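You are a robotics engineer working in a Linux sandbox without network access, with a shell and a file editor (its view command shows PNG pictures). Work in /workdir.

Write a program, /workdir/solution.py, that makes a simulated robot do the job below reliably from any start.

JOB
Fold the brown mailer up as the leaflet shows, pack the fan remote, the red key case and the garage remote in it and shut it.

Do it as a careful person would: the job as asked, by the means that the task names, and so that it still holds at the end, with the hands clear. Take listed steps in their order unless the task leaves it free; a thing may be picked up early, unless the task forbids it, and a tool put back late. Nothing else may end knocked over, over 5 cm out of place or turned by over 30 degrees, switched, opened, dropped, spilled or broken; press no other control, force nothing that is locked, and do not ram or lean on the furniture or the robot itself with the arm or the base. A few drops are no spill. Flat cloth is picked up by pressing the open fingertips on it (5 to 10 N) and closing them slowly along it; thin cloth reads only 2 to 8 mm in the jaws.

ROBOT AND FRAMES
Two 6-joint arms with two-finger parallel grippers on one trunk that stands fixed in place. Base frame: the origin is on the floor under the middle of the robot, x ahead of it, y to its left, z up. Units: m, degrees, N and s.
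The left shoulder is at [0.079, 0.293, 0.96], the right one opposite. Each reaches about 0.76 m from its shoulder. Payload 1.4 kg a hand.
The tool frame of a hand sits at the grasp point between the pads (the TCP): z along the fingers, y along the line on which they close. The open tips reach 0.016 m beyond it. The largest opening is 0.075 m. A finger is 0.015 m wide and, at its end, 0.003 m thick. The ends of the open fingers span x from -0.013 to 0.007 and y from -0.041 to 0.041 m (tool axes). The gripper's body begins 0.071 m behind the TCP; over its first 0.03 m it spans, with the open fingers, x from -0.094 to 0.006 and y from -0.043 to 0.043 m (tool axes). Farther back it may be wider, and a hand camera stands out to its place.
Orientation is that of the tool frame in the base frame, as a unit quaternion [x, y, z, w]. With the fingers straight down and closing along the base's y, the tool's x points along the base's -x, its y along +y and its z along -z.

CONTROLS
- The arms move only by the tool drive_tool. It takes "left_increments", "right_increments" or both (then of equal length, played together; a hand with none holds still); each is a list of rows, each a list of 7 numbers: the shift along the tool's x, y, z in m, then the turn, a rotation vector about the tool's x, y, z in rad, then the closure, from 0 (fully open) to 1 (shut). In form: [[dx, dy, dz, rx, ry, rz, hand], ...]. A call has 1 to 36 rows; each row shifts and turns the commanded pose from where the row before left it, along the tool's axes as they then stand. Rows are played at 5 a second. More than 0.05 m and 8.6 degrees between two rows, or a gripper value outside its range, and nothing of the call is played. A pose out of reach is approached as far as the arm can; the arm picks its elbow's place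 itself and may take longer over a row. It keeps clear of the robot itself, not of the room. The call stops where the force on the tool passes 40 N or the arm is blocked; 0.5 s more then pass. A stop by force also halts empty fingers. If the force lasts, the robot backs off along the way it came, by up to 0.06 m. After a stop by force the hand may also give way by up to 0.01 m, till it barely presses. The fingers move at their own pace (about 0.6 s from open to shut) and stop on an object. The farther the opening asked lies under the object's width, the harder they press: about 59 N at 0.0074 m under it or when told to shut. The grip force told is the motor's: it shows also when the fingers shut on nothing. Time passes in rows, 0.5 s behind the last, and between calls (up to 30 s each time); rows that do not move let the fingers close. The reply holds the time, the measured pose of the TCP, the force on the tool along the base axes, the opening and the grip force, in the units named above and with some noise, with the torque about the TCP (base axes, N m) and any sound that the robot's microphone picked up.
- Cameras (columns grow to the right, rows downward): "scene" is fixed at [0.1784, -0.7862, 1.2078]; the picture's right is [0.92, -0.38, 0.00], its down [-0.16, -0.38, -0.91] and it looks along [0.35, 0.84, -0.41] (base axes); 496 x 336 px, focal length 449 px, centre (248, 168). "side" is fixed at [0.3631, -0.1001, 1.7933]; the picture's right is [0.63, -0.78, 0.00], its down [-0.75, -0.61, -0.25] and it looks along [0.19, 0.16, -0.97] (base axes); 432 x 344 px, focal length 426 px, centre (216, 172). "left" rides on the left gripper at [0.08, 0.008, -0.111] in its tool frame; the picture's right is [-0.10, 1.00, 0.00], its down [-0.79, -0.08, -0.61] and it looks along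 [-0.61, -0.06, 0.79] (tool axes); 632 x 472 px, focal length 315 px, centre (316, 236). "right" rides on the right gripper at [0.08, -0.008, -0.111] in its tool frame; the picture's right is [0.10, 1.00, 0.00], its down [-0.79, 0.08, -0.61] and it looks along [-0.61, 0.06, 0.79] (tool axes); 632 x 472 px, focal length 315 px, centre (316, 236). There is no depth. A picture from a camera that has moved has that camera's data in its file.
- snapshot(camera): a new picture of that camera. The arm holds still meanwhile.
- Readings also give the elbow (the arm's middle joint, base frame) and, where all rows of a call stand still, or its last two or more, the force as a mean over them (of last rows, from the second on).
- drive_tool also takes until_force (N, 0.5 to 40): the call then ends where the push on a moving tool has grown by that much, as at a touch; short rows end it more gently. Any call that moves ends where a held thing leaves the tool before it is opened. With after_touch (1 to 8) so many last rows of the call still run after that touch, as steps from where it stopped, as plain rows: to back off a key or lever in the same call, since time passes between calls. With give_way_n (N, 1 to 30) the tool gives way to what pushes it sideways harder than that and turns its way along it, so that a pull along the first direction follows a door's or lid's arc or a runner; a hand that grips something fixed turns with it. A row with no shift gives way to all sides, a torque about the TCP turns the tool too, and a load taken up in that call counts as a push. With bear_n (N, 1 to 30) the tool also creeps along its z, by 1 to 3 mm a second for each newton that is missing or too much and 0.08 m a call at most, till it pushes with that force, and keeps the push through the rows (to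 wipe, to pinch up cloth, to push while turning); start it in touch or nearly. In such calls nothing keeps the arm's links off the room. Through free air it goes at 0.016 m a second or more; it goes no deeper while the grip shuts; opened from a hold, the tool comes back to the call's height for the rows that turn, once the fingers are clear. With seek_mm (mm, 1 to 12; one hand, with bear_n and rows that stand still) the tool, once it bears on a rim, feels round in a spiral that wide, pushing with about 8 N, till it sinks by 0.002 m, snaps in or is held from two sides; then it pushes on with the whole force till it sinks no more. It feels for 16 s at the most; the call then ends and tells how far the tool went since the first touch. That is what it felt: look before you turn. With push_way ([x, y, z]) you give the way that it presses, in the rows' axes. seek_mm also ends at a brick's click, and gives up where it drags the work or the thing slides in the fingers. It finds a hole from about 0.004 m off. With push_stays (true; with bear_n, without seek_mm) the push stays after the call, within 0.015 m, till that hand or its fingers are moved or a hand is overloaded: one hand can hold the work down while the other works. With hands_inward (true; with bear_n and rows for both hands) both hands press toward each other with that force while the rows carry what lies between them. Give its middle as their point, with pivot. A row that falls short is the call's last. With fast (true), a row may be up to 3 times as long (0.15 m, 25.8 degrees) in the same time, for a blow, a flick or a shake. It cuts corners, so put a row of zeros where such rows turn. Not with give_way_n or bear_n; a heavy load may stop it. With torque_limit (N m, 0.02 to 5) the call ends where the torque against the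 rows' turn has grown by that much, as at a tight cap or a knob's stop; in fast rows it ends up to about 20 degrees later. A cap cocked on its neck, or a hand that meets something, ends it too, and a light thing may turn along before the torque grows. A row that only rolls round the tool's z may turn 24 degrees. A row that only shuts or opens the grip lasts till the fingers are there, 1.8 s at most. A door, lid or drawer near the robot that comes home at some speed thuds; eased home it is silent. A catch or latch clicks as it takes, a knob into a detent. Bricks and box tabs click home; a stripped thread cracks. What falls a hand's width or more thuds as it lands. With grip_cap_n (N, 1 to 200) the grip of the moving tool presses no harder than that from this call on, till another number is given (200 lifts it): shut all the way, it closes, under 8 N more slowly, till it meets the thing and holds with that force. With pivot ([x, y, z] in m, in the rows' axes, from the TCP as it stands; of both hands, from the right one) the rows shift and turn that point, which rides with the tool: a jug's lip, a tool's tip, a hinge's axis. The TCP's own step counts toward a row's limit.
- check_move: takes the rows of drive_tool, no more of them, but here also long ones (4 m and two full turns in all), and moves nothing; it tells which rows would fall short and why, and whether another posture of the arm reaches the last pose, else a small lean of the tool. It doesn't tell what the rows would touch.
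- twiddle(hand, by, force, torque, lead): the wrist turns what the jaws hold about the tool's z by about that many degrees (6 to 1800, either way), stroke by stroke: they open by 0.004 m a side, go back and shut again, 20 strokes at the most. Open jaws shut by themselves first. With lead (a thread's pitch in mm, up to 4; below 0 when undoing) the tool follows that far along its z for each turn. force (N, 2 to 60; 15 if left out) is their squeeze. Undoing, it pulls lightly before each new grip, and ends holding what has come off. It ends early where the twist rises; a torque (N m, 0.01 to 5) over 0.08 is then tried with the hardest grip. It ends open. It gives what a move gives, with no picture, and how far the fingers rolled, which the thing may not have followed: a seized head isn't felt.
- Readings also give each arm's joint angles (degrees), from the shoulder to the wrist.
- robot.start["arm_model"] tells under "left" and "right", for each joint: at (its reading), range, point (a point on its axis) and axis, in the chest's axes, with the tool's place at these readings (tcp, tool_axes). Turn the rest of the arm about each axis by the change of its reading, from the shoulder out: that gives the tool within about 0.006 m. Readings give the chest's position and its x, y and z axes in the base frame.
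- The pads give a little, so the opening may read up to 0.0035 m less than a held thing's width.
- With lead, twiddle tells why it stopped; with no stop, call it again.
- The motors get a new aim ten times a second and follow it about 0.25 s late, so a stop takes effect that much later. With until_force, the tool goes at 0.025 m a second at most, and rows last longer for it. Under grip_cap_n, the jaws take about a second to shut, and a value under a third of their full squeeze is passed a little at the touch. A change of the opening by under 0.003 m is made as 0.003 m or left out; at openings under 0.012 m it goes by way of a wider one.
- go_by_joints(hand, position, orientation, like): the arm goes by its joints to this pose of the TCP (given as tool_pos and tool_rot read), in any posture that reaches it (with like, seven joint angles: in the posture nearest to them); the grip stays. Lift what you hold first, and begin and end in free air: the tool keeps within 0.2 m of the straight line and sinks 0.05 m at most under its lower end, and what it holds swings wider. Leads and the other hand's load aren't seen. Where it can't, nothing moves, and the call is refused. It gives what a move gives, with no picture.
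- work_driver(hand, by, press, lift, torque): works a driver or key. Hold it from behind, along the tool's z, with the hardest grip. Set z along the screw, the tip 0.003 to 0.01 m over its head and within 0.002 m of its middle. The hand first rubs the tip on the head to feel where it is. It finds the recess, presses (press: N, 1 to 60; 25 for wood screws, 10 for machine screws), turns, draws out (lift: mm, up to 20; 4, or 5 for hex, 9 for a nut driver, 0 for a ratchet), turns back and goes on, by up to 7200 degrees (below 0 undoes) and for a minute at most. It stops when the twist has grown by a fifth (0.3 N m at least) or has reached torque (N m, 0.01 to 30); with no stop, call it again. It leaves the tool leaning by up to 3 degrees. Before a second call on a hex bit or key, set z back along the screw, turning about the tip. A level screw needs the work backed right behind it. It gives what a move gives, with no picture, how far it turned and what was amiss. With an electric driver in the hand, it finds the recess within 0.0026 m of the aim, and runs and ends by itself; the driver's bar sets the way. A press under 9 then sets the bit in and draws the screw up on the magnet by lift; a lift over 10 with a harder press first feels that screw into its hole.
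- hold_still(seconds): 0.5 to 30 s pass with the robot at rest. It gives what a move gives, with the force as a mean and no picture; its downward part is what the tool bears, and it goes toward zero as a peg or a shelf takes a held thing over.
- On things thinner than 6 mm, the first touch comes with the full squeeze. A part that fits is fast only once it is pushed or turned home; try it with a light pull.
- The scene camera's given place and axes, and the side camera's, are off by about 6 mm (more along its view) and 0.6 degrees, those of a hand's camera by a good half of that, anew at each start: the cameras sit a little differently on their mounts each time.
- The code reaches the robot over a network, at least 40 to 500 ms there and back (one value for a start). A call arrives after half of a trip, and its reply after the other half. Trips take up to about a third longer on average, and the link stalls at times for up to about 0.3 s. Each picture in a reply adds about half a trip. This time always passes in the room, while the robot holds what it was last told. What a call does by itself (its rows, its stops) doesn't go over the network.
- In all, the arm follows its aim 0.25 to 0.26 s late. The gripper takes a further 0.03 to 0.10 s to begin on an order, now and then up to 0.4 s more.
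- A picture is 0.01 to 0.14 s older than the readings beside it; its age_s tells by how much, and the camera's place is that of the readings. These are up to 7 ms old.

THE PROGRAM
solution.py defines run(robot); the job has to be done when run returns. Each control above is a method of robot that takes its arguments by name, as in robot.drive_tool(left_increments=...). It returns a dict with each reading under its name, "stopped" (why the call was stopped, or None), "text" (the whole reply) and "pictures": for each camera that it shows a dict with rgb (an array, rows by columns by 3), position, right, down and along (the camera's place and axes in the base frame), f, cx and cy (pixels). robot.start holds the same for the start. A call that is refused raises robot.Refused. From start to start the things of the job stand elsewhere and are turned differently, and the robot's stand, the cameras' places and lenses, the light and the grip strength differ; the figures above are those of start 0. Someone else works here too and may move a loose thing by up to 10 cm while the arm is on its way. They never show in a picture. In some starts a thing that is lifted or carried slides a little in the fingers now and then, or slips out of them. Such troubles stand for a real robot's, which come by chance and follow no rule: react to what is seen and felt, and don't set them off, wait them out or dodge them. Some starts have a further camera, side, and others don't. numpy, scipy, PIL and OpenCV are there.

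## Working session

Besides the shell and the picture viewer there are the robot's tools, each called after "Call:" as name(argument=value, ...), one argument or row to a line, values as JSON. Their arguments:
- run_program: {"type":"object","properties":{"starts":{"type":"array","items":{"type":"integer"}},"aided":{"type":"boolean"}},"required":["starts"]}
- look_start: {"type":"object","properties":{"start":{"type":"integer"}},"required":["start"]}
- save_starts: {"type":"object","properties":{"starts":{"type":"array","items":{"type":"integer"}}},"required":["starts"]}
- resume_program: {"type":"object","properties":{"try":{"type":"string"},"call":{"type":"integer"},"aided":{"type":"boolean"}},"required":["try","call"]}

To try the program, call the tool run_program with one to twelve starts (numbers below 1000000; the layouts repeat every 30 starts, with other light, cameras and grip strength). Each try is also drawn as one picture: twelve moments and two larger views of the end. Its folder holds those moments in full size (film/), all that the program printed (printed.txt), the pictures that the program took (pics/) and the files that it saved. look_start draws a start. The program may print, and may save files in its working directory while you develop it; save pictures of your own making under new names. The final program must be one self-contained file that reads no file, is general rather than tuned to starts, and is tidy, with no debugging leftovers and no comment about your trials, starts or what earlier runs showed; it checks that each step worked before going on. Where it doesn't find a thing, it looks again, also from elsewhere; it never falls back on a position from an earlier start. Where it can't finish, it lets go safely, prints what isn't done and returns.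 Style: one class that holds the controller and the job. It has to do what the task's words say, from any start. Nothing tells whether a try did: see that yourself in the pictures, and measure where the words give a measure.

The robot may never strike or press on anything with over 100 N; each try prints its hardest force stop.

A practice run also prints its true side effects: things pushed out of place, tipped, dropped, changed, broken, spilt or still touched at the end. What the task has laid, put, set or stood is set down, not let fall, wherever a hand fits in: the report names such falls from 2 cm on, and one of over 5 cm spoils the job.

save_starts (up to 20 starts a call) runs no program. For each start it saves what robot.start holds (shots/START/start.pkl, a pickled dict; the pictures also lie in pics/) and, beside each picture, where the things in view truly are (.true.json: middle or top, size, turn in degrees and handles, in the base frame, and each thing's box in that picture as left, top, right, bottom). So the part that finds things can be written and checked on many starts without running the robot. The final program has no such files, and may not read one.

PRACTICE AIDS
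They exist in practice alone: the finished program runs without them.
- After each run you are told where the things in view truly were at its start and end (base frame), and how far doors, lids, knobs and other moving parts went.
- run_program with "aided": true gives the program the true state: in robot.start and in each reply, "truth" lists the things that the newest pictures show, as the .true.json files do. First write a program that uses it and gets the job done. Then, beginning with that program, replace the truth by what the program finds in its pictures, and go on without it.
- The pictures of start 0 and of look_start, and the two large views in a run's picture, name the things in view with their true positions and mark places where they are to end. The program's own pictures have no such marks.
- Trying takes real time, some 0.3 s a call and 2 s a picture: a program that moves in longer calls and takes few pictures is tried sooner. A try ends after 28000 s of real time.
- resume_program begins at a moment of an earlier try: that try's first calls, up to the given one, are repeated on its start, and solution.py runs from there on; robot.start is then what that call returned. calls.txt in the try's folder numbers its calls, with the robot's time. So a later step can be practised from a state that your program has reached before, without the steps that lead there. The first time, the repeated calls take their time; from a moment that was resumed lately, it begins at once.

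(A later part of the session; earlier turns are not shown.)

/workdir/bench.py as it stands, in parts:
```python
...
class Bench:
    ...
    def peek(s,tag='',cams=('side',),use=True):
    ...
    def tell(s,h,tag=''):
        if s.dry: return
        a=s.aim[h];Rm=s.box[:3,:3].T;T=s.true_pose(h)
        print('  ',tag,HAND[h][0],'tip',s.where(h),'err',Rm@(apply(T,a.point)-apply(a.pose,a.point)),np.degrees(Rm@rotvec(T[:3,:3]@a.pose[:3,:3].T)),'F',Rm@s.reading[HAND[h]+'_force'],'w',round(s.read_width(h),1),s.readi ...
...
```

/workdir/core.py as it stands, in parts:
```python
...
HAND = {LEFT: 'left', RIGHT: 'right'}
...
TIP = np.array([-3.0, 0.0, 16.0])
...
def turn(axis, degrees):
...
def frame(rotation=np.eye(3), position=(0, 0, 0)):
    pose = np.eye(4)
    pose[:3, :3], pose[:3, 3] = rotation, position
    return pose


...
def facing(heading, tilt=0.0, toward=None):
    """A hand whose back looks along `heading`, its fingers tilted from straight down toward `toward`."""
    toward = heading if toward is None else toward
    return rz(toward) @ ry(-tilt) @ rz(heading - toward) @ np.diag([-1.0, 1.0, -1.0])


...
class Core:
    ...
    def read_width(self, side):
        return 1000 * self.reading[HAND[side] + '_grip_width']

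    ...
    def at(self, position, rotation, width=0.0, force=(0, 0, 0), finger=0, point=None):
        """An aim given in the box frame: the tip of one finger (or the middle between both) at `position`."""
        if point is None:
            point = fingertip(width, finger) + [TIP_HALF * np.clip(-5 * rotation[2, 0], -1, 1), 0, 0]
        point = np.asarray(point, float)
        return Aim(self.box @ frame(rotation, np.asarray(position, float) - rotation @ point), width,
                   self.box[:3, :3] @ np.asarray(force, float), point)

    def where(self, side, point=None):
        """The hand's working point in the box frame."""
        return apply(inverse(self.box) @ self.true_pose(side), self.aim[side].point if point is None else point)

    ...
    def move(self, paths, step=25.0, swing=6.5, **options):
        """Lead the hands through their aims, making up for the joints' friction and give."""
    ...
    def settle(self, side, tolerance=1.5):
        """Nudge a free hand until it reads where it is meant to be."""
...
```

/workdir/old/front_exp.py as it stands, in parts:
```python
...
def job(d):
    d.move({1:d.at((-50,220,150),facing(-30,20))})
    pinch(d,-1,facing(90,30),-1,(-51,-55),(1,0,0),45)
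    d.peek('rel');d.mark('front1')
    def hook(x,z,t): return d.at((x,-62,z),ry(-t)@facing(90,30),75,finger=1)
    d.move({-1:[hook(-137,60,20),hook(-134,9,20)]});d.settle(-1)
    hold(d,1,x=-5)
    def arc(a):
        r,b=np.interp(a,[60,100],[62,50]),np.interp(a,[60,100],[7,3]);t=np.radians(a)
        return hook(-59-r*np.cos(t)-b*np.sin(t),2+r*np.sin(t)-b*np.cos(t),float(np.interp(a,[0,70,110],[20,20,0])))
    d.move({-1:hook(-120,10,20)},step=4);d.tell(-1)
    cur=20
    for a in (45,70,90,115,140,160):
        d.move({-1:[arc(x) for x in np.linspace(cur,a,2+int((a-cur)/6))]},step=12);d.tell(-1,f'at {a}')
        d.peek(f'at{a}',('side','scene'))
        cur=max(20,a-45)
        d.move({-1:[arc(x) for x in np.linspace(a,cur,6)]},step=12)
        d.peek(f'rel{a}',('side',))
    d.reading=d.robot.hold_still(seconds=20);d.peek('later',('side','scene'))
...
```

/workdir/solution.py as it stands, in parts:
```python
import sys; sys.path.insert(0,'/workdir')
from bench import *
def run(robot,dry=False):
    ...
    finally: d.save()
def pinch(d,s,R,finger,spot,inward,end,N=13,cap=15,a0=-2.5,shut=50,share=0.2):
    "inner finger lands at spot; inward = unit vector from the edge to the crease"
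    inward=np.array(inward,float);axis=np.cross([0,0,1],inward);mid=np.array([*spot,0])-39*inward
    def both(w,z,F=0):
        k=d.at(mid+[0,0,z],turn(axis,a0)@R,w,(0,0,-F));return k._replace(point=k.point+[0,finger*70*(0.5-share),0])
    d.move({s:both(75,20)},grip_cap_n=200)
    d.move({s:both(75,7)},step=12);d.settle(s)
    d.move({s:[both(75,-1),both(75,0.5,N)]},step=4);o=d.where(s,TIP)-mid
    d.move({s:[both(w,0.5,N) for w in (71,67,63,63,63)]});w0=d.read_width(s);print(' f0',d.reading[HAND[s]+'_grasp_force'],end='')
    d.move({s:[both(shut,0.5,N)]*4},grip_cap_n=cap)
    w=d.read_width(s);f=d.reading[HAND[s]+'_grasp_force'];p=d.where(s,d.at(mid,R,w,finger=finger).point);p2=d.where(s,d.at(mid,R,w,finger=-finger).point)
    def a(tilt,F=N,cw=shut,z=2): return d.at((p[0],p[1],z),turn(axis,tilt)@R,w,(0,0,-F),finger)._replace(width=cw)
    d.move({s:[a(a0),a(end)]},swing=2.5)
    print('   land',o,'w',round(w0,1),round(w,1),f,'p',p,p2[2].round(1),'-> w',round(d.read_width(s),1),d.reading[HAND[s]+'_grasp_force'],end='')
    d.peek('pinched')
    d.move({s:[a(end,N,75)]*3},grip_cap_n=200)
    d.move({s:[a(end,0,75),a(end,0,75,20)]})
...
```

Call:
run_program(
  starts=[3],
  aided=true,
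)

```text
start 3: the program ran to its end; ended at 258 s after 133 calls; force stops 0; side effects: none; picture: runs/023_start3/film.png
truly, at the start (base frame, m): brown mailer middle [0.422, -0.046, 0.741], turned -88.0 degrees; fan remote middle [0.529, 0.18, 0.748], turned -78.0 degrees; brown mailer inside top [0.426, -0.046, 0.743], turned -88.0 degrees; red key case middle [0.342, -0.4, 0.748], turned 69.0 degrees; garage remote middle [0.316, 0.246, 0.748], turned 164.0 degrees; brown mailer right front ear middle [0.337, -0.165, 0.741], turned to -0.0 degrees (shut 90.0, open 0.0); brown mailer front wall middle [0.332, -0.049, 0.741], turned to 0.0 degrees (shut 90.0, open 0.0); brown mailer left front ear middle [0.328, 0.067, 0.741], turned to -0.0 degrees (shut 90.0, open 0.0); brown mailer right outer wall middle [0.427, -0.171, 0.741], turned to -0.0 degrees (shut 90.0, open 0.0); brown mailer right wall top middle [0.428, -0.206, 0.741], turned to 0.0 degrees (shut 90.0, open 0.0); brown mailer left wall top middle [0.416, 0.114, 0.741], turned to 0.0 degrees (shut 90.0, open 0.0); brown mailer left outer wall middle [0.417, 0.079, 0.741], turned to -0.0 degrees (shut 90.0, open 0.0); brown mailer left inner wall middle [0.415, 0.148, 0.741], turned to 0.0 degrees (shut 90.0, open 0.0); brown mailer right inner wall middle [0.429, -0.24, 0.741], turned to 0.0 degrees (shut 90.0, open 0.0); brown mailer right back ear middle [0.515, -0.159, 0.741], turned to 0.0 degrees (shut 90.0, open 0.0); brown mailer back wall middle [0.513, -0.042, 0.741], turned to -0.0 degrees (shut 90.0, open 0.0)
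truly, at the end (base frame, m): brown mailer middle [0.426, -0.046, 0.742], turned -88.0 degrees; fan remote middle [0.529, 0.18, 0.748], turned -78.0 degrees; brown mailer inside top [0.43, -0.046, 0.743], turned -88.0 degrees; red key case middle [0.342, -0.4, 0.748], turned 69.0 degrees; garage remote middle [0.316, 0.246, 0.748], turned 164.0 degrees; brown mailer front wall middle [0.336, -0.049, 0.742], turned to 0.0 degrees (shut 90.0, open 0.0); brown mailer right front ear middle [0.341, -0.165, 0.742], turned to 0.4 degrees (shut 90.0, open 0.0); brown mailer right outer wall middle [0.43, -0.171, 0.742], turned to 0.1 degrees (shut 90.0, open 0.0); brown mailer right wall top middle [0.432, -0.206, 0.742], turned to -0.0 degrees (shut 90.0, open 0.0); brown mailer left front ear middle [0.333, 0.067, 0.742], turned to 0.3 degrees (shut 90.0, open 0.0); brown mailer right inner wall middle [0.433, -0.24, 0.742], turned to -0.0 degrees (shut 90.0, open 0.0); brown mailer left inner wall middle [0.42, 0.148, 0.742], turned to -0.0 degrees (shut 90.0, open 0.0); brown mailer left wall top middle [0.421, 0.114, 0.742], turned to 0.0 degrees (shut 90.0, open 0.0); brown mailer back wall middle [0.517, -0.043, 0.742], turned to -0.0 degrees (shut 90.0, open 0.0); brown mailer left outer wall middle [0.422, 0.079, 0.742], turned to 0.1 degrees (shut 90.0, open 0.0); brown mailer right back ear middle [0.519, -0.159, 0.742], turned to 0.0 degrees (shut 90.0, open 0.0)
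truly, parts that move: brown mailer right front ear turns from 90 (shut) to 0 (open) degrees: -0 at the start, -0 to 0.4 on the way, 0.4 at the end; brown mailer front wall turns from 90 (shut) to 0 (open) degrees: 0 at the start, 0 to 10.2 on the way, 0 at the end; brown mailer left front ear turns from 90 (shut) to 0 (open) degrees: -0 at the start, -0 to 0.3 on the way, 0.3 at the end; brown mailer right outer wall turns from 90 (shut) to 0 (open) degrees: -0 at the start, -0 to 0.1 on the way, 0.1 at the end; brown mailer right wall top turns from 90 (shut) to 0 (open) degrees: 0 at the start, 0 to 0 on the way, -0 at the end; brown mailer left wall top turns from 90 (shut) to 0 (open) degrees: 0 at the start, 0 to 0 on the way, 0 at the end; brown mailer left outer wall turns from 90 (shut) to 0 (open) degrees: -0 at the start, -0 to 0.1 on the way, 0.1 at the end; brown mailer left inner wall turns from 90 (shut) to 0 (open) degrees: 0 at the start, 0 to 0 on the way, -0 at the end
  [0] start t 0.0  | ([0.422, -0.046, 0.741], 2.0, 0)
0 10 15 -2.5 0.25 f0 7.1   land [-3.6  0.5  0.9] w 64.4 64.4 7.1 p [-59.1 -40.6   1.9] -0.1 -> w 61.4 6.9  [1] pinched t 20.2 FW9 | ([0.422, -0.046, 0.741], 2.0, 0)
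0 10 15 -1.5 0.25 f0 6.4   land [-0.5  3.6  0.8] w 64.0 64.0 6.7 p [-58.2 -38.    2. ] 0.2 -> w 61.4 8.3  [2] pinched t 39.9 FW10 | ([0.423, -0.045, 0.741], 2.0, 0)
0 10 15 -3.5 0.25 f0 0.8   land [-2.5  2.   1.8] w 62.9 58.5 9.2 p [-65.6 -53.7   1.6] -0.7 -> w 55.5 11.3  [3] pinched t 62.0 FW10 | ([0.422, -0.046, 0.741], 2.0, 0)
0 12 15 -2.5 0.1 f0 7.8   land [-3.3  0.2  0.6] w 64.0 64.0 7.8 p [-58.  -54.7   1.8] -0.2 -> w 62.5 9.5  [4] pinched t 82.8 FW10 | ([0.423, -0.046, 0.742], 2.0, 0)
0 12 18 -3.5 0.1 f0 5.7   land [-4.3  2.3  0.7] w 63.6 61.1 9.1 p [-64.  -62.6   0.9] -1.1 -> w 59.9 12.9  [5] pinched t 103.8 FW9 | ([0.422, -0.046, 0.742], 2.0, 0)
0 10 12 -2.5 0.35 f0 4.9   land [-2.9  0.3  1.6] w 64.0 61.1 6.1 p [-59.9 -51.6   2.3] 0.1 -> w 58.5 8.8  [6] pinched t 126.2 FW10 | ([0.424, -0.045, 0.741], 2.0, 0)
30 10 15 -2.5 0.25 f0 5.3   land [-4.   4.3  4.4] w 63.6 61.8 9.9 p [-63.7 -46.2   1.8] 0.4 -> w 57.7 17.2  [7] pinched t 147.1 FW10 | ([0.424, -0.046, 0.741], 2.0, 0)
30 10 15 -3.5 0.25 f0 1.2   land [-5.   2.5  4.8] w 63.3 57.7 9.0 p [-68.4 -56.9   2.2] 0.6 -> w 55.5 10.7  [8] pinched t 167.9 FW10 | ([0.424, -0.046, 0.742], 2.0, 0)
30 12 18 -3 0.2 f0 3.8   land [-4.5  3.3  3.3] w 64.0 61.8 9.2 p [-64.4 -56.7   1.6] 0.3 -> w 60.3 11.8  [9] pinched t 188.3 FW10 | ([0.424, -0.046, 0.742], 2.0, 0)
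15 10 15 -2.5 0.25 f0 5.4   land [-4.9  5.7  2.7] w 63.6 60.7 6.5 p [-64.9 -58.7   2.2] 0.7 -> w 58.8 12.1  [10] pinched t 210.9 FW10 | ([0.424, -0.046, 0.741], 1.0, 0)
15 10 15 -3.5 0.25 f0 0.1   land [-1.2  7.5  3.9] w 62.5 55.9 8.9 p [-67.  -57.1   2.1] 0.4 -> w 54.0 12.6  [11] pinched t 230.7 FW10 | ([0.424, -0.046, 0.741], 2.0, 0)
-15 10 15 -2.5 0.25 f0 5.6   land [-2.  -3.2  1.4] w 64.4 61.4 7.9 p [-59.4 -39.4   1.1] -0.9 -> w 61.4 6.4  [12] pinched t 253.3 FW9 | ([0.425, -0.046, 0.741], 2.0, 0)
  [13] rel t 257.0  | ([0.426, -0.046, 0.742], 2.0, 0)
```

```bash
cd /workdir
cat > prim.py <<'EOF'
from bench import *
def pinch(d,s,R,finger,spot,inward,end,N=15,cap=11,a0=-2.5,length=63,share=0.18,lift=None):
    "inner finger lands at spot; inward = unit vector from the edge to the crease"
    inward=np.array(inward,float);axis=np.cross([0,0,1],inward);mid=np.array([*spot,0])-39*inward;shut=length-18
    def both(w,z,F=0):
        k=d.at(mid+[0,0,z],turn(axis,a0)@R,w,(0,0,-F));return k._replace(point=k.point+[0,finger*70*(0.5-share),0])
    d.move({s:both(75,35)},grip_cap_n=200)
    d.move({s:both(75,7)},step=12);d.settle(s)
    d.move({s:[both(75,-1),both(75,0.5,N)]},step=4);o=d.where(s,TIP)-mid
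    d.move({s:[both(w,0.5,N) for w in (*np.linspace(75,length,4)[1:],length,length)]})
    d.move({s:[both(shut,0.5,N)]*4},grip_cap_n=cap)
    w=d.read_width(s) if not d.dry else length;f=d.reading[HAND[s]+'_grasp_force'];p=d.where(s,d.at(mid,R,w,finger=finger).point) if not d.dry else mid+32*inward
    def a(tilt,F=N,cw=shut,z=2): return d.at((p[0],p[1],z),turn(axis,tilt)@R,w,(0,0,-F),finger)._replace(width=cw)
    d.move({s:[a(a0),a(end)]},swing=3)
    print('   land',o,'w',round(w,1),f,'p',p,'-> w',round(d.read_width(s),1),d.reading[HAND[s]+'_grasp_force'],end='')
    d.peek('pinched',('side','scene'))
    d.move({s:[a(end,N*0.7,75)]*3},grip_cap_n=200)
    d.move({s:[a(end,0,75),a(end,0,75,30)]})
    return a
def hold(d,s,x=0,y=35,w=50,N=15,tilt=35,R=None):
    R=facing(-90*s,tilt) if R is None else R
    d.move({s:d.at((x,s*y,40),R,w)})
    d.move({s:[d.at((x,s*y,10),R,w),d.at((x,s*y,1),R,w),d.at((x,s*y,2),R,w,(0,0,-N))]},step=6);d.tell(s,'hold')
def lift(d,s,dz=60):
    k=d.aim[s]._replace(force=np.zeros(3));d.move({s:[k,k._replace(pose=frame(position=(0,0,dz))@k.pose)]})
EOF
python3 - <<'EOF'
s=open('old/front_exp.py').read()
i=s.index('def pinch');j=s.index('def job')
s=s[:i]+s[j:]
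s=s.replace('from bench import','from prim import').replace("    pinch(d,-1,facing(90,30),-1,(-51,-55),(1,0,0),45)\n","    a=pinch(d,-1,facing(90,30),-1,(-50,-50),(1,0,0),45);d.move({-1:a(0,0,75,65)})\n")
open('solution.py','w').write(s)
EOF
python3 solution.py | grep -E "UNREACH|HANDS|PLATF|Error" | head -5
```

```text
(no output)
```

Call:
run_program(
  starts=[3],
  aided=true,
)

```text
start 3: the program ran to its end; ended at 103 s after 55 calls; force stops 0; side effects: parcel is still touched; picture: runs/024_start3/film.png
truly, at the start (base frame, m): brown mailer middle [0.422, -0.046, 0.741], turned -88.0 degrees; fan remote middle [0.529, 0.18, 0.748], turned -78.0 degrees; brown mailer inside top [0.426, -0.046, 0.743], turned -88.0 degrees; red key case middle [0.342, -0.4, 0.748], turned 69.0 degrees; garage remote middle [0.316, 0.246, 0.748], turned 164.0 degrees; brown mailer right front ear middle [0.337, -0.165, 0.741], turned to -0.0 degrees (shut 90.0, open 0.0); brown mailer front wall middle [0.332, -0.049, 0.741], turned to 0.0 degrees (shut 90.0, open 0.0); brown mailer left front ear middle [0.328, 0.067, 0.741], turned to -0.0 degrees (shut 90.0, open 0.0); brown mailer right outer wall middle [0.427, -0.171, 0.741], turned to -0.0 degrees (shut 90.0, open 0.0); brown mailer right wall top middle [0.428, -0.206, 0.741], turned to 0.0 degrees (shut 90.0, open 0.0); brown mailer left wall top middle [0.416, 0.114, 0.741], turned to 0.0 degrees (shut 90.0, open 0.0); brown mailer left outer wall middle [0.417, 0.079, 0.741], turned to -0.0 degrees (shut 90.0, open 0.0); brown mailer left inner wall middle [0.415, 0.148, 0.741], turned to 0.0 degrees (shut 90.0, open 0.0); brown mailer right inner wall middle [0.429, -0.24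, 0.741], turned to 0.0 degrees (shut 90.0, open 0.0); brown mailer right back ear middle [0.515, -0.159, 0.741], turned to 0.0 degrees (shut 90.0, open 0.0); brown mailer back wall middle [0.513, -0.042, 0.741], turned to -0.0 degrees (shut 90.0, open 0.0)
truly, at the end (base frame, m): brown mailer middle [0.421, -0.047, 0.741], turned -88.0 degrees; fan remote middle [0.529, 0.18, 0.748], turned -78.0 degrees; brown mailer inside top [0.425, -0.047, 0.743], turned -88.0 degrees; red key case middle [0.342, -0.4, 0.748], turned 69.0 degrees; garage remote middle [0.316, 0.246, 0.748], turned 164.0 degrees; brown mailer right outer wall middle [0.426, -0.172, 0.742], turned to 0.1 degrees (shut 90.0, open 0.0); brown mailer left outer wall middle [0.416, 0.078, 0.742], turned to 0.0 degrees (shut 90.0, open 0.0); brown mailer front wall middle [0.331, -0.05, 0.743], turned to 2.0 degrees (shut 90.0, open 0.0); brown mailer right wall top middle [0.428, -0.206, 0.742], turned to -0.0 degrees (shut 90.0, open 0.0); brown mailer back wall middle [0.512, -0.043, 0.741], turned to -0.0 degrees (shut 90.0, open 0.0); brown mailer left front ear middle [0.328, 0.066, 0.743], turned to -0.0 degrees (shut 90.0, open 0.0); brown mailer right front ear middle [0.337, -0.166, 0.743], turned to 0.0 degrees (shut 90.0, open 0.0); brown mailer left wall top middle [0.415, 0.113, 0.742], turned to -0.0 degrees (shut 90.0, open 0.0); brown mailer right back ear middle [0.515, -0.159, 0.742], turned to 0.0 degrees (shut 90.0, open 0.0); brown mailer left back ear middle [0.506, 0.073, 0.742], turned to 0.0 degrees (shut 90.0, open 0.0); brown mailer right inner wall middle [0.429, -0.241, 0.742], turned to -0.0 degrees (shut 90.0, open 0.0)
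truly, parts that move: brown mailer right front ear turns from 90 (shut) to 0 (open) degrees: -0 at the start, -0 to -0 on the way, 0 at the end; brown mailer front wall turns from 90 (shut) to 0 (open) degrees: 0 at the start, 0 to 2 on the way, 2 at the end; brown mailer left front ear turns from 90 (shut) to 0 (open) degrees: -0 at the start, -0 to -0 on the way, -0 at the end; brown mailer right outer wall turns from 90 (shut) to 0 (open) degrees: -0 at the start, -0 to 0.1 on the way, 0.1 at the end; brown mailer right wall top turns from 90 (shut) to 0 (open) degrees: 0 at the start, 0 to 0 on the way, -0 at the end; brown mailer left wall top turns from 90 (shut) to 0 (open) degrees: 0 at the start, 0 to 0 on the way, -0 at the end; brown mailer left outer wall turns from 90 (shut) to 0 (open) degrees: -0 at the start, -0 to -0 on the way, 0 at the end; brown mailer left inner wall turns from 90 (shut) to 0 (open) degrees: 0 at the start, 0 to 0 on the way, -0 at the end
  [0] start t 0.0  | ([0.422, -0.046, 0.741], 2.0, 0)
   land [-3.   4.7  4.5] w 61.1 7.2 p [-63.5 -51.4   2.3] -> w 43.3 0.0  [2] pinched t 25.7 FW1 | ([0.421, -0.046, 0.742], 2.0, 0)
  [3] rel t 32.3 FW2 | ([0.421, -0.046, 0.742], 2.0, 0)
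== mark front1 call 17
   hold l tip [-7.4 37.9  1.9] err [-2.4  2.9 -0.1] [0.8 0.2 0.1] F [ 3.4 -1.3 16.8] w 50.3 0.0
    r tip [-119.3  -62.6    9. ] err [ 0.7 -0.6 -1. ] [-0.1 -0.1 -0.1] F [-3.9 -0.7  1.7] w 74.7 0.1
   at 45 r tip [-105.9  -62.7   42.2] err [ 1.9 -0.7  1.3] [ 0.  -0.3  0.1] F [ 0.2  0.6 -2.3] w 74.7 0.0
  [5] at45 t 45.6 FW2 | ([0.421, -0.047, 0.741], 2.0, 0)
  [6] rel45 t 48.4 FW2 | ([0.421, -0.047, 0.741], 2.0, 0)
   at 70 r tip [-83.6 -62.3  54.8] err [ 1.2 -0.3 -0.6] [-0.1 -0.1 -0.1] F [-3.1 -1.   0. ] w 74.7 0.1
  [8] at70 t 51.6 FW2 | ([0.421, -0.047, 0.741], 2.0, 0)
  [9] rel70 t 54.4 FW2 | ([0.421, -0.047, 0.741], 2.0, 0)
   at 90 r tip [-62.6 -62.7  54.7] err [ 0.4 -0.7 -0.3] [ 0.1 -0.2 -0. ] F [-2.8 -1.  -0.8] w 74.7 0.0
  [11] at90 t 58.0 FW2 | ([0.421, -0.047, 0.741], 2.0, 0)
  [12] rel90 t 61.2 FW2 | ([0.421, -0.047, 0.741], 2.0, 0)
   at 115 r tip [-39.  -63.1  48.7] err [ 1.6 -1.1  0.1] [-0.2 -0.4 -0.1] F [-3.3 -1.5  0.2] w 74.7 0.0
  [14] at115 t 65.0 FW2 | ([0.421, -0.047, 0.741], 2.0, 0)
  [15] rel115 t 68.2 FW2 | ([0.421, -0.047, 0.741], 2.0, 0)
   at 140 r tip [-21.3 -62.3  36.5] err [ 1.3 -0.3  0. ] [-0.1 -0.5  0. ] F [-5.4 -1.6  1.5] w 74.7 0.1
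  [17] at140 t 72.0 FW2 | ([0.421, -0.047, 0.741], 2.0, 0)
  [18] rel140 t 74.8 FW2 | ([0.421, -0.047, 0.741], 2.0, 0)
   at 160 r tip [-10.7 -62.4  22.6] err [ 2.3 -0.4  0.7] [-0.  -0.7 -0.1] F [-4.7 -0.3  2. ] w 74.7 0.1
  [20] at160 t 78.5 FW2 | ([0.421, -0.047, 0.741], 2.0, 0)
  [21] rel160 t 81.3 FW2 | ([0.421, -0.047, 0.741], 2.0, 0)
  [23] later t 102.5 FW2 | ([0.421, -0.047, 0.741], 2.0, 0)
```

```bash
cd /workdir && ls && cat core.py
```

```text
__pycache__
bench.py
col.py
core.py
crop.py
dev.py
dev2.py
fit0.py
fit1.py
fit2.py
fit3.py
fitcol.py
kin.py
mont.py
old
pics
plot.py
pm.py
prim.py
reach.py
runs
shots
solution.py
start0
v
"""Fold a roll-end mailer, pack three things in it and shut it.

Lengths are in millimetres and angles in degrees unless a name says otherwise.
The box frame has its origin under the middle of the mailer's floor, x toward
the lid, y to the left and z up. A side is +1 (left) or -1 (right); it names
both a hand and a half of the mailer.
"""
from collections import namedtuple

import cv2
import numpy as np
from scipy.ndimage import map_coordinates
from scipy.spatial.transform import Rotation

LEFT, RIGHT = 1, -1
SIDES = (LEFT, RIGHT)
HAND = {LEFT: 'left', RIGHT: 'right'}
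TABLE = 740.0
CARD = 3.0
OPEN = 75.0
TIP = np.array([-3.0, 0.0, 16.0])
TIP_HALF = 5.5
JOINTS = [0, 1, 3, 4, 5, 6]
FRICTION = np.radians([0.3, 0.7, 0.6, 0.35, 0.38, 0.38])
STIFFNESS = np.array([80e3, 80e3, 80e3, 10e3, 10e3, 10e3])

# A hand's aim: tool pose, jaw opening, the force it exerts and where (tool axes).
Aim = namedtuple('Aim', 'pose width force point')


def turn(axis, degrees):
    x, y, z = axis
    c, s = np.cos(np.radians(degrees)), np.sin(np.radians(degrees))
    k = 1 - c
    return np.array([[c + x * x * k, x * y * k - z * s, x * z * k + y * s],
                     [y * x * k + z * s, c + y * y * k, y * z * k - x * s],
                     [z * x * k - y * s, z * y * k + x * s, c + z * z * k]])


def rx(degrees):
    return turn((1, 0, 0), degrees)


def ry(degrees):
    return turn((0, 1, 0), degrees)


def rz(degrees):
    return turn((0, 0, 1), degrees)


def frame(rotation=np.eye(3), position=(0, 0, 0)):
    pose = np.eye(4)
    pose[:3, :3], pose[:3, 3] = rotation, position
    return pose


def inverse(pose):
    return frame(pose[:3, :3].T, -pose[:3, :3].T @ pose[:3, 3])


def apply(pose, points):
    return np.asarray(points, float) @ pose[:3, :3].T + pose[:3, 3]


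def rotvec(rotation):
    return Rotation.from_matrix(rotation).as_rotvec()


def spin(vector):
    return Rotation.from_rotvec(vector).as_matrix()


def apart(a, b):
    return np.linalg.norm(a[:3, 3] - b[:3, 3]), np.degrees(np.linalg.norm(rotvec(a[:3, :3].T @ b[:3, :3])))


def facing(heading, tilt=0.0, toward=None):
    """A hand whose back looks along `heading`, its fingers tilted from straight down toward `toward`."""
    toward = heading if toward is None else toward
    return rz(toward) @ ry(-tilt) @ rz(heading - toward) @ np.diag([-1.0, 1.0, -1.0])


def fingertip(width, finger):
    return TIP + [0, finger * (width / 2 + 1.5), 0]


def between(a, b, t):
    """The aim part way from a to b; the working point goes in a straight line."""
    rotation = a.pose[:3, :3] @ spin(t * rotvec(a.pose[:3, :3].T @ b.pose[:3, :3]))
    point = a.point + t * (b.point - a.point)
    start, end = apply(a.pose, a.point), apply(b.pose, b.point)
    return Aim(frame(rotation, start + t * (end - start) - rotation @ point),
               a.width + t * (b.width - a.width), a.force + t * (b.force - a.force), point)


def cut_pattern():
    """Each panel of the flat blank: (parent, point on its crease, crease axis, outline)."""
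    def whole(half):
        return half + [(x, -y) for x, y in half[::-1] if y]

    panels = {
        'floor': (None, None, None, whole([(-59, 93.2), (59, 93.2)])),
        'front': ('floor', (-59, 0), (0, 1, 0), whole([(-112.5, 0), (-115.3, 6.7), (-122, 9.5), (-122, 90), (-59, 90)])),
        'back': ('floor', (59, 0), (0, -1, 0), whole([(59, 90), (122, 90)])),
        'lid': ('back', (122, 0), (0, -1, 0), whole([(122, 82), (236.5, 82)])),
        'flap': ('lid', (236.5, 0), (0, -1, 0), whole([(236.5, 76.5), (273, 76.5), (283, 74), (290.5, 67), (293.3, 57)])),
    }
    ear = [(63, 90), (63, 143.5), (105, 143.5), (118.5, 119), (120, 90)]
    tab = [(41, 223.3), (40, 226), (22, 226), (21, 223.3)]
    halves = {
        'front ear': ('front', 90, [(-x, y) for x, y in ear]),
        'back ear': ('back', 90, ear),
        'outer': ('floor', 93.2, [(-60.5, 93.2), (-60.5, 156.3), (60.5, 156.3), (60.5, 93.2)]),
        'top': ('outer', 156.3, [(-56.5, 156.3), (-56, 163.2), (56, 163.2), (56.5, 156.3)]),
        'inner': ('top', 163.2, [(56, 163.2), (53.5, 223.3)] + tab + [(-x, y) for x, y in tab[::-1]]
                  + [(-53.5, 223.3), (-56, 163.2)]),
        'wing': ('lid', 82, [(125, 82), (129.5, 95), (141, 110), (156, 124), (172.5, 135), (211, 135), (230, 82)]),
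    }
    for side in SIDES:
        for name, (parent, crease, outline) in halves.items():
            panels[name, side] = ((parent, side) if parent in halves else parent, (0, side * crease), (side, 0, 0),
                                  [(x, side * y) for x, y in outline])
    return panels


PANELS = cut_pattern()


def folded(angles):
    """For each panel, the move from where it lies in the flat blank to where it is at these crease angles."""
    poses = {'floor': np.eye(4)}
    for name, (parent, point, axis, _) in PANELS.items():
        if parent is not None:
            rotation, point = turn(axis, angles.get(name, 0.0)), np.array([*point, CARD / 2])
            poses[name] = poses[parent] @ frame(rotation, point - rotation @ point)
    return poses


class Unfinished(Exception):
    pass


class Core:
    def __init__(self, robot):
        self.robot, self.reading = robot, robot.start
        self.chain = {side: self.read_chain(robot.start, side) for side in SIDES}
        self.offset = {side: np.zeros(6) for side in SIDES}
        self.mount = {side: np.eye(4) for side in SIDES}
        self.box = np.eye(4)
        self.angles = {name: 0.0 for name in PANELS if name != 'floor'}
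        self.command, self.joints, self.lead, self.aim = {}, {}, {}, {}
        for side in SIDES:
            self.take_over(side)

    # ---- the arms -------------------------------------------------------------------------------

    @staticmethod
    def read_chain(start, side):
        model, chest = start['arm_model'][HAND[side]], np.array(start['chest position'])
        axes = np.array(model['axis'])[JOINTS]
        return dict(at=np.radians(model['at'])[JOINTS], range=np.radians(model['range'])[JOINTS],
                    points=1000 * (np.array(model['point'])[JOINTS] + chest),
                    axes=axes / np.linalg.norm(axes, axis=1)[:, None],
                    tool=frame(Rotation.from_matrix(np.array(model['tool_axes']).T).as_matrix(),
                               1000 * (np.array(model['tcp']) + chest)))

    def forward(self, side, joints):
        """The tool pose and the joints' points and axes of the arm as it is drawn."""
        chain, rotation, shift, points, axes = self.chain[side], np.eye(3), np.zeros(3), [], []
        for point, axis, angle in zip(chain['points'], chain['axes'], np.degrees(joints - chain['at'])):
            points.append(rotation @ point + shift)
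            axes.append(rotation @ axis)
            step = turn(axis, angle)
            shift, rotation = shift + rotation @ (point - step @ point), rotation @ step
        return frame(rotation, shift) @ chain['tool'], np.array(points), np.array(axes)

    def solve(self, side, pose, joints):
        """Joint angles near `joints` for a tool pose, and by how much they miss it."""
        limits = self.chain[side]['range']
        for _ in range(40):
            tool, points, axes = self.forward(side, joints)
            miss = np.r_[pose[:3, 3] - tool[:3, 3], 200 * rotvec(pose[:3, :3] @ tool[:3, :3].T)]
            if np.linalg.norm(miss) < 0.02:
                break
            jacobian = np.r_[np.cross(axes, tool[:3, 3] - points).T, 200 * axes.T]
            step = jacobian.T @ np.linalg.solve(jacobian @ jacobian.T + 10 * np.eye(6), miss)
            joints = np.clip(joints + step * min(1, 0.4 / np.abs(step).max()), *limits.T)
        return joints, np.linalg.norm(miss)

    def read_pose(self, side):
        return frame(Rotation.from_quat(self.reading[HAND[side] + '_tool_rot']).as_matrix(),
                     1000 * np.array(self.reading[HAND[side] + '_tool_pos']))

    def read_joints(self, side):
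        rough = np.radians(self.reading[HAND[side] + '_joint angles'])[JOINTS]
        return self.solve(side, self.read_pose(side), rough)[0]

    def read_width(self, side):
        return 1000 * self.reading[HAND[side] + '_grip_width']

    def true_pose(self, side, joints=None):
        """Where the tool really is when the joints read so."""
        joints = self.read_joints(side) if joints is None else joints
        return self.mount[side] @ self.forward(side, joints + self.offset[side])[0]

    def joints_for(self, side, pose, near):
        joints, miss = self.solve(side, inverse(self.mount[side]) @ pose, near + self.offset[side])
        return joints - self.offset[side], miss

    def take_over(self, side):
        """Go on from where the hand stands."""
        self.command[side], self.joints[side], self.lead[side] = self.read_pose(side), self.read_joints(side), np.zeros(6)
        self.aim[side] = Aim(self.true_pose(side), min(OPEN, self.read_width(side)), np.zeros(3), TIP)

    def at(self, position, rotation, width=0.0, force=(0, 0, 0), finger=0, point=None):
        """An aim given in the box frame: the tip of one finger (or the middle between both) at `position`."""
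        if point is None:
            point = fingertip(width, finger) + [TIP_HALF * np.clip(-5 * rotation[2, 0], -1, 1), 0, 0]
        point = np.asarray(point, float)
        return Aim(self.box @ frame(rotation, np.asarray(position, float) - rotation @ point), width,
                   self.box[:3, :3] @ np.asarray(force, float), point)

    def where(self, side, point=None):
        """The hand's working point in the box frame."""
        return apply(inverse(self.box) @ self.true_pose(side), self.aim[side].point if point is None else point)

    def sample(self, paths, step, swing):
        """Cut the hands' lists of aims into equally many short steps."""
        steps = {side: [self.aim[side]] for side in paths}
        for index in range(max(map(len, paths.values()))):
            legs = {side: (steps[side][-1], path[min(index, len(path) - 1)]) for side, path in paths.items()}
            count = 1
            for a, b in legs.values():
                distance, angle = apart(a.pose, b.pose)
                count = max(count, int(np.ceil(max(distance / step, angle / swing, np.linalg.norm(a.force - b.force) / 3))))
            for side, leg in legs.items():
                steps[side] += [between(*leg, (i + 1) / count) for i in range(count)]
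        return {side: path[1:] for side, path in steps.items()}

    def rows_to(self, side, joints, width, count=1):
        """The rows that bring the commanded pose to these joint angles."""
        goal = self.forward(side, joints)[0]
        start, rows = Aim(self.command[side], 0, 0, np.zeros(3)), []
        for i in range(count):
            pose = between(start, start._replace(pose=goal), (i + 1) / count).pose
            change = inverse(self.command[side]) @ pose
            rows.append([float(v) for v in (*change[:3, 3] / 1000, *rotvec(change[:3, :3]), np.clip(1 - width / OPEN, 0, 1))])
            self.command[side] = pose
        return rows

    def move(self, paths, step=25.0, swing=6.5, **options):
        """Lead the hands through their aims, making up for the joints' friction and give."""
        steps = self.sample({side: path if isinstance(path, list) else [path] for side, path in paths.items()}, step, swing)
        rows = {side: [] for side in steps}
        for aims in zip(*steps.values()):
            goals = {}
            for side, aim in zip(steps, aims):
                joints, miss = self.joints_for(side, aim.pose, self.joints[side])
                self.note_miss(side, joints, miss)
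                self.lead[side] = np.clip(self.lead[side] + 6 * (joints - self.joints[side]), -FRICTION, FRICTION)
                self.joints[side], self.aim[side] = joints, aim
                tool, points, axes = self.forward(side, joints + self.offset[side])
                torque = np.cross(axes, apply(tool, aim.point) - points) @ aim.force
                goals[side] = joints + self.lead[side] + torque / STIFFNESS
            self.note_step()
            gaps = [apart(self.command[side], self.forward(side, goal)[0]) for side, goal in goals.items()]
            count = int(max(max(distance / 49, angle / 8.5) for distance, angle in gaps)) + 1
            for side, goal in goals.items():
                rows[side] += self.rows_to(side, goal, self.aim[side].width, count)
        return self.drive(rows, **options)

    def note_miss(self, side, joints, miss):
        pass

    def note_step(self):
        pass

    def drive(self, rows, **options):
        for first in range(0, max(map(len, rows.values())), 36):
            self.reading = self.robot.drive_tool(
                **{HAND[side] + '_increments': part[first:first + 36] for side, part in rows.items()}, **options)
            if self.reading['stopped'] or any('out of reach' in key for key in self.reading):
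                for side in rows:
                    self.take_over(side)
                return False
        return True

    def settle(self, side, tolerance=1.5):
        """Nudge a free hand until it reads where it is meant to be."""
        for _ in range(3):
            if apart(self.true_pose(side), self.aim[side].pose)[0] < tolerance:
                return
            error = self.joints[side] - self.read_joints(side)
            lead = self.lead[side] + error
            lead = np.where(np.sign(error) * lead > FRICTION, lead, FRICTION * np.sign(error))
            self.lead[side] = np.where(np.abs(error) > np.radians(0.1), lead, self.lead[side])
            self.drive({side: self.rows_to(side, self.joints[side] + self.lead[side], self.aim[side].width, 2)})
```

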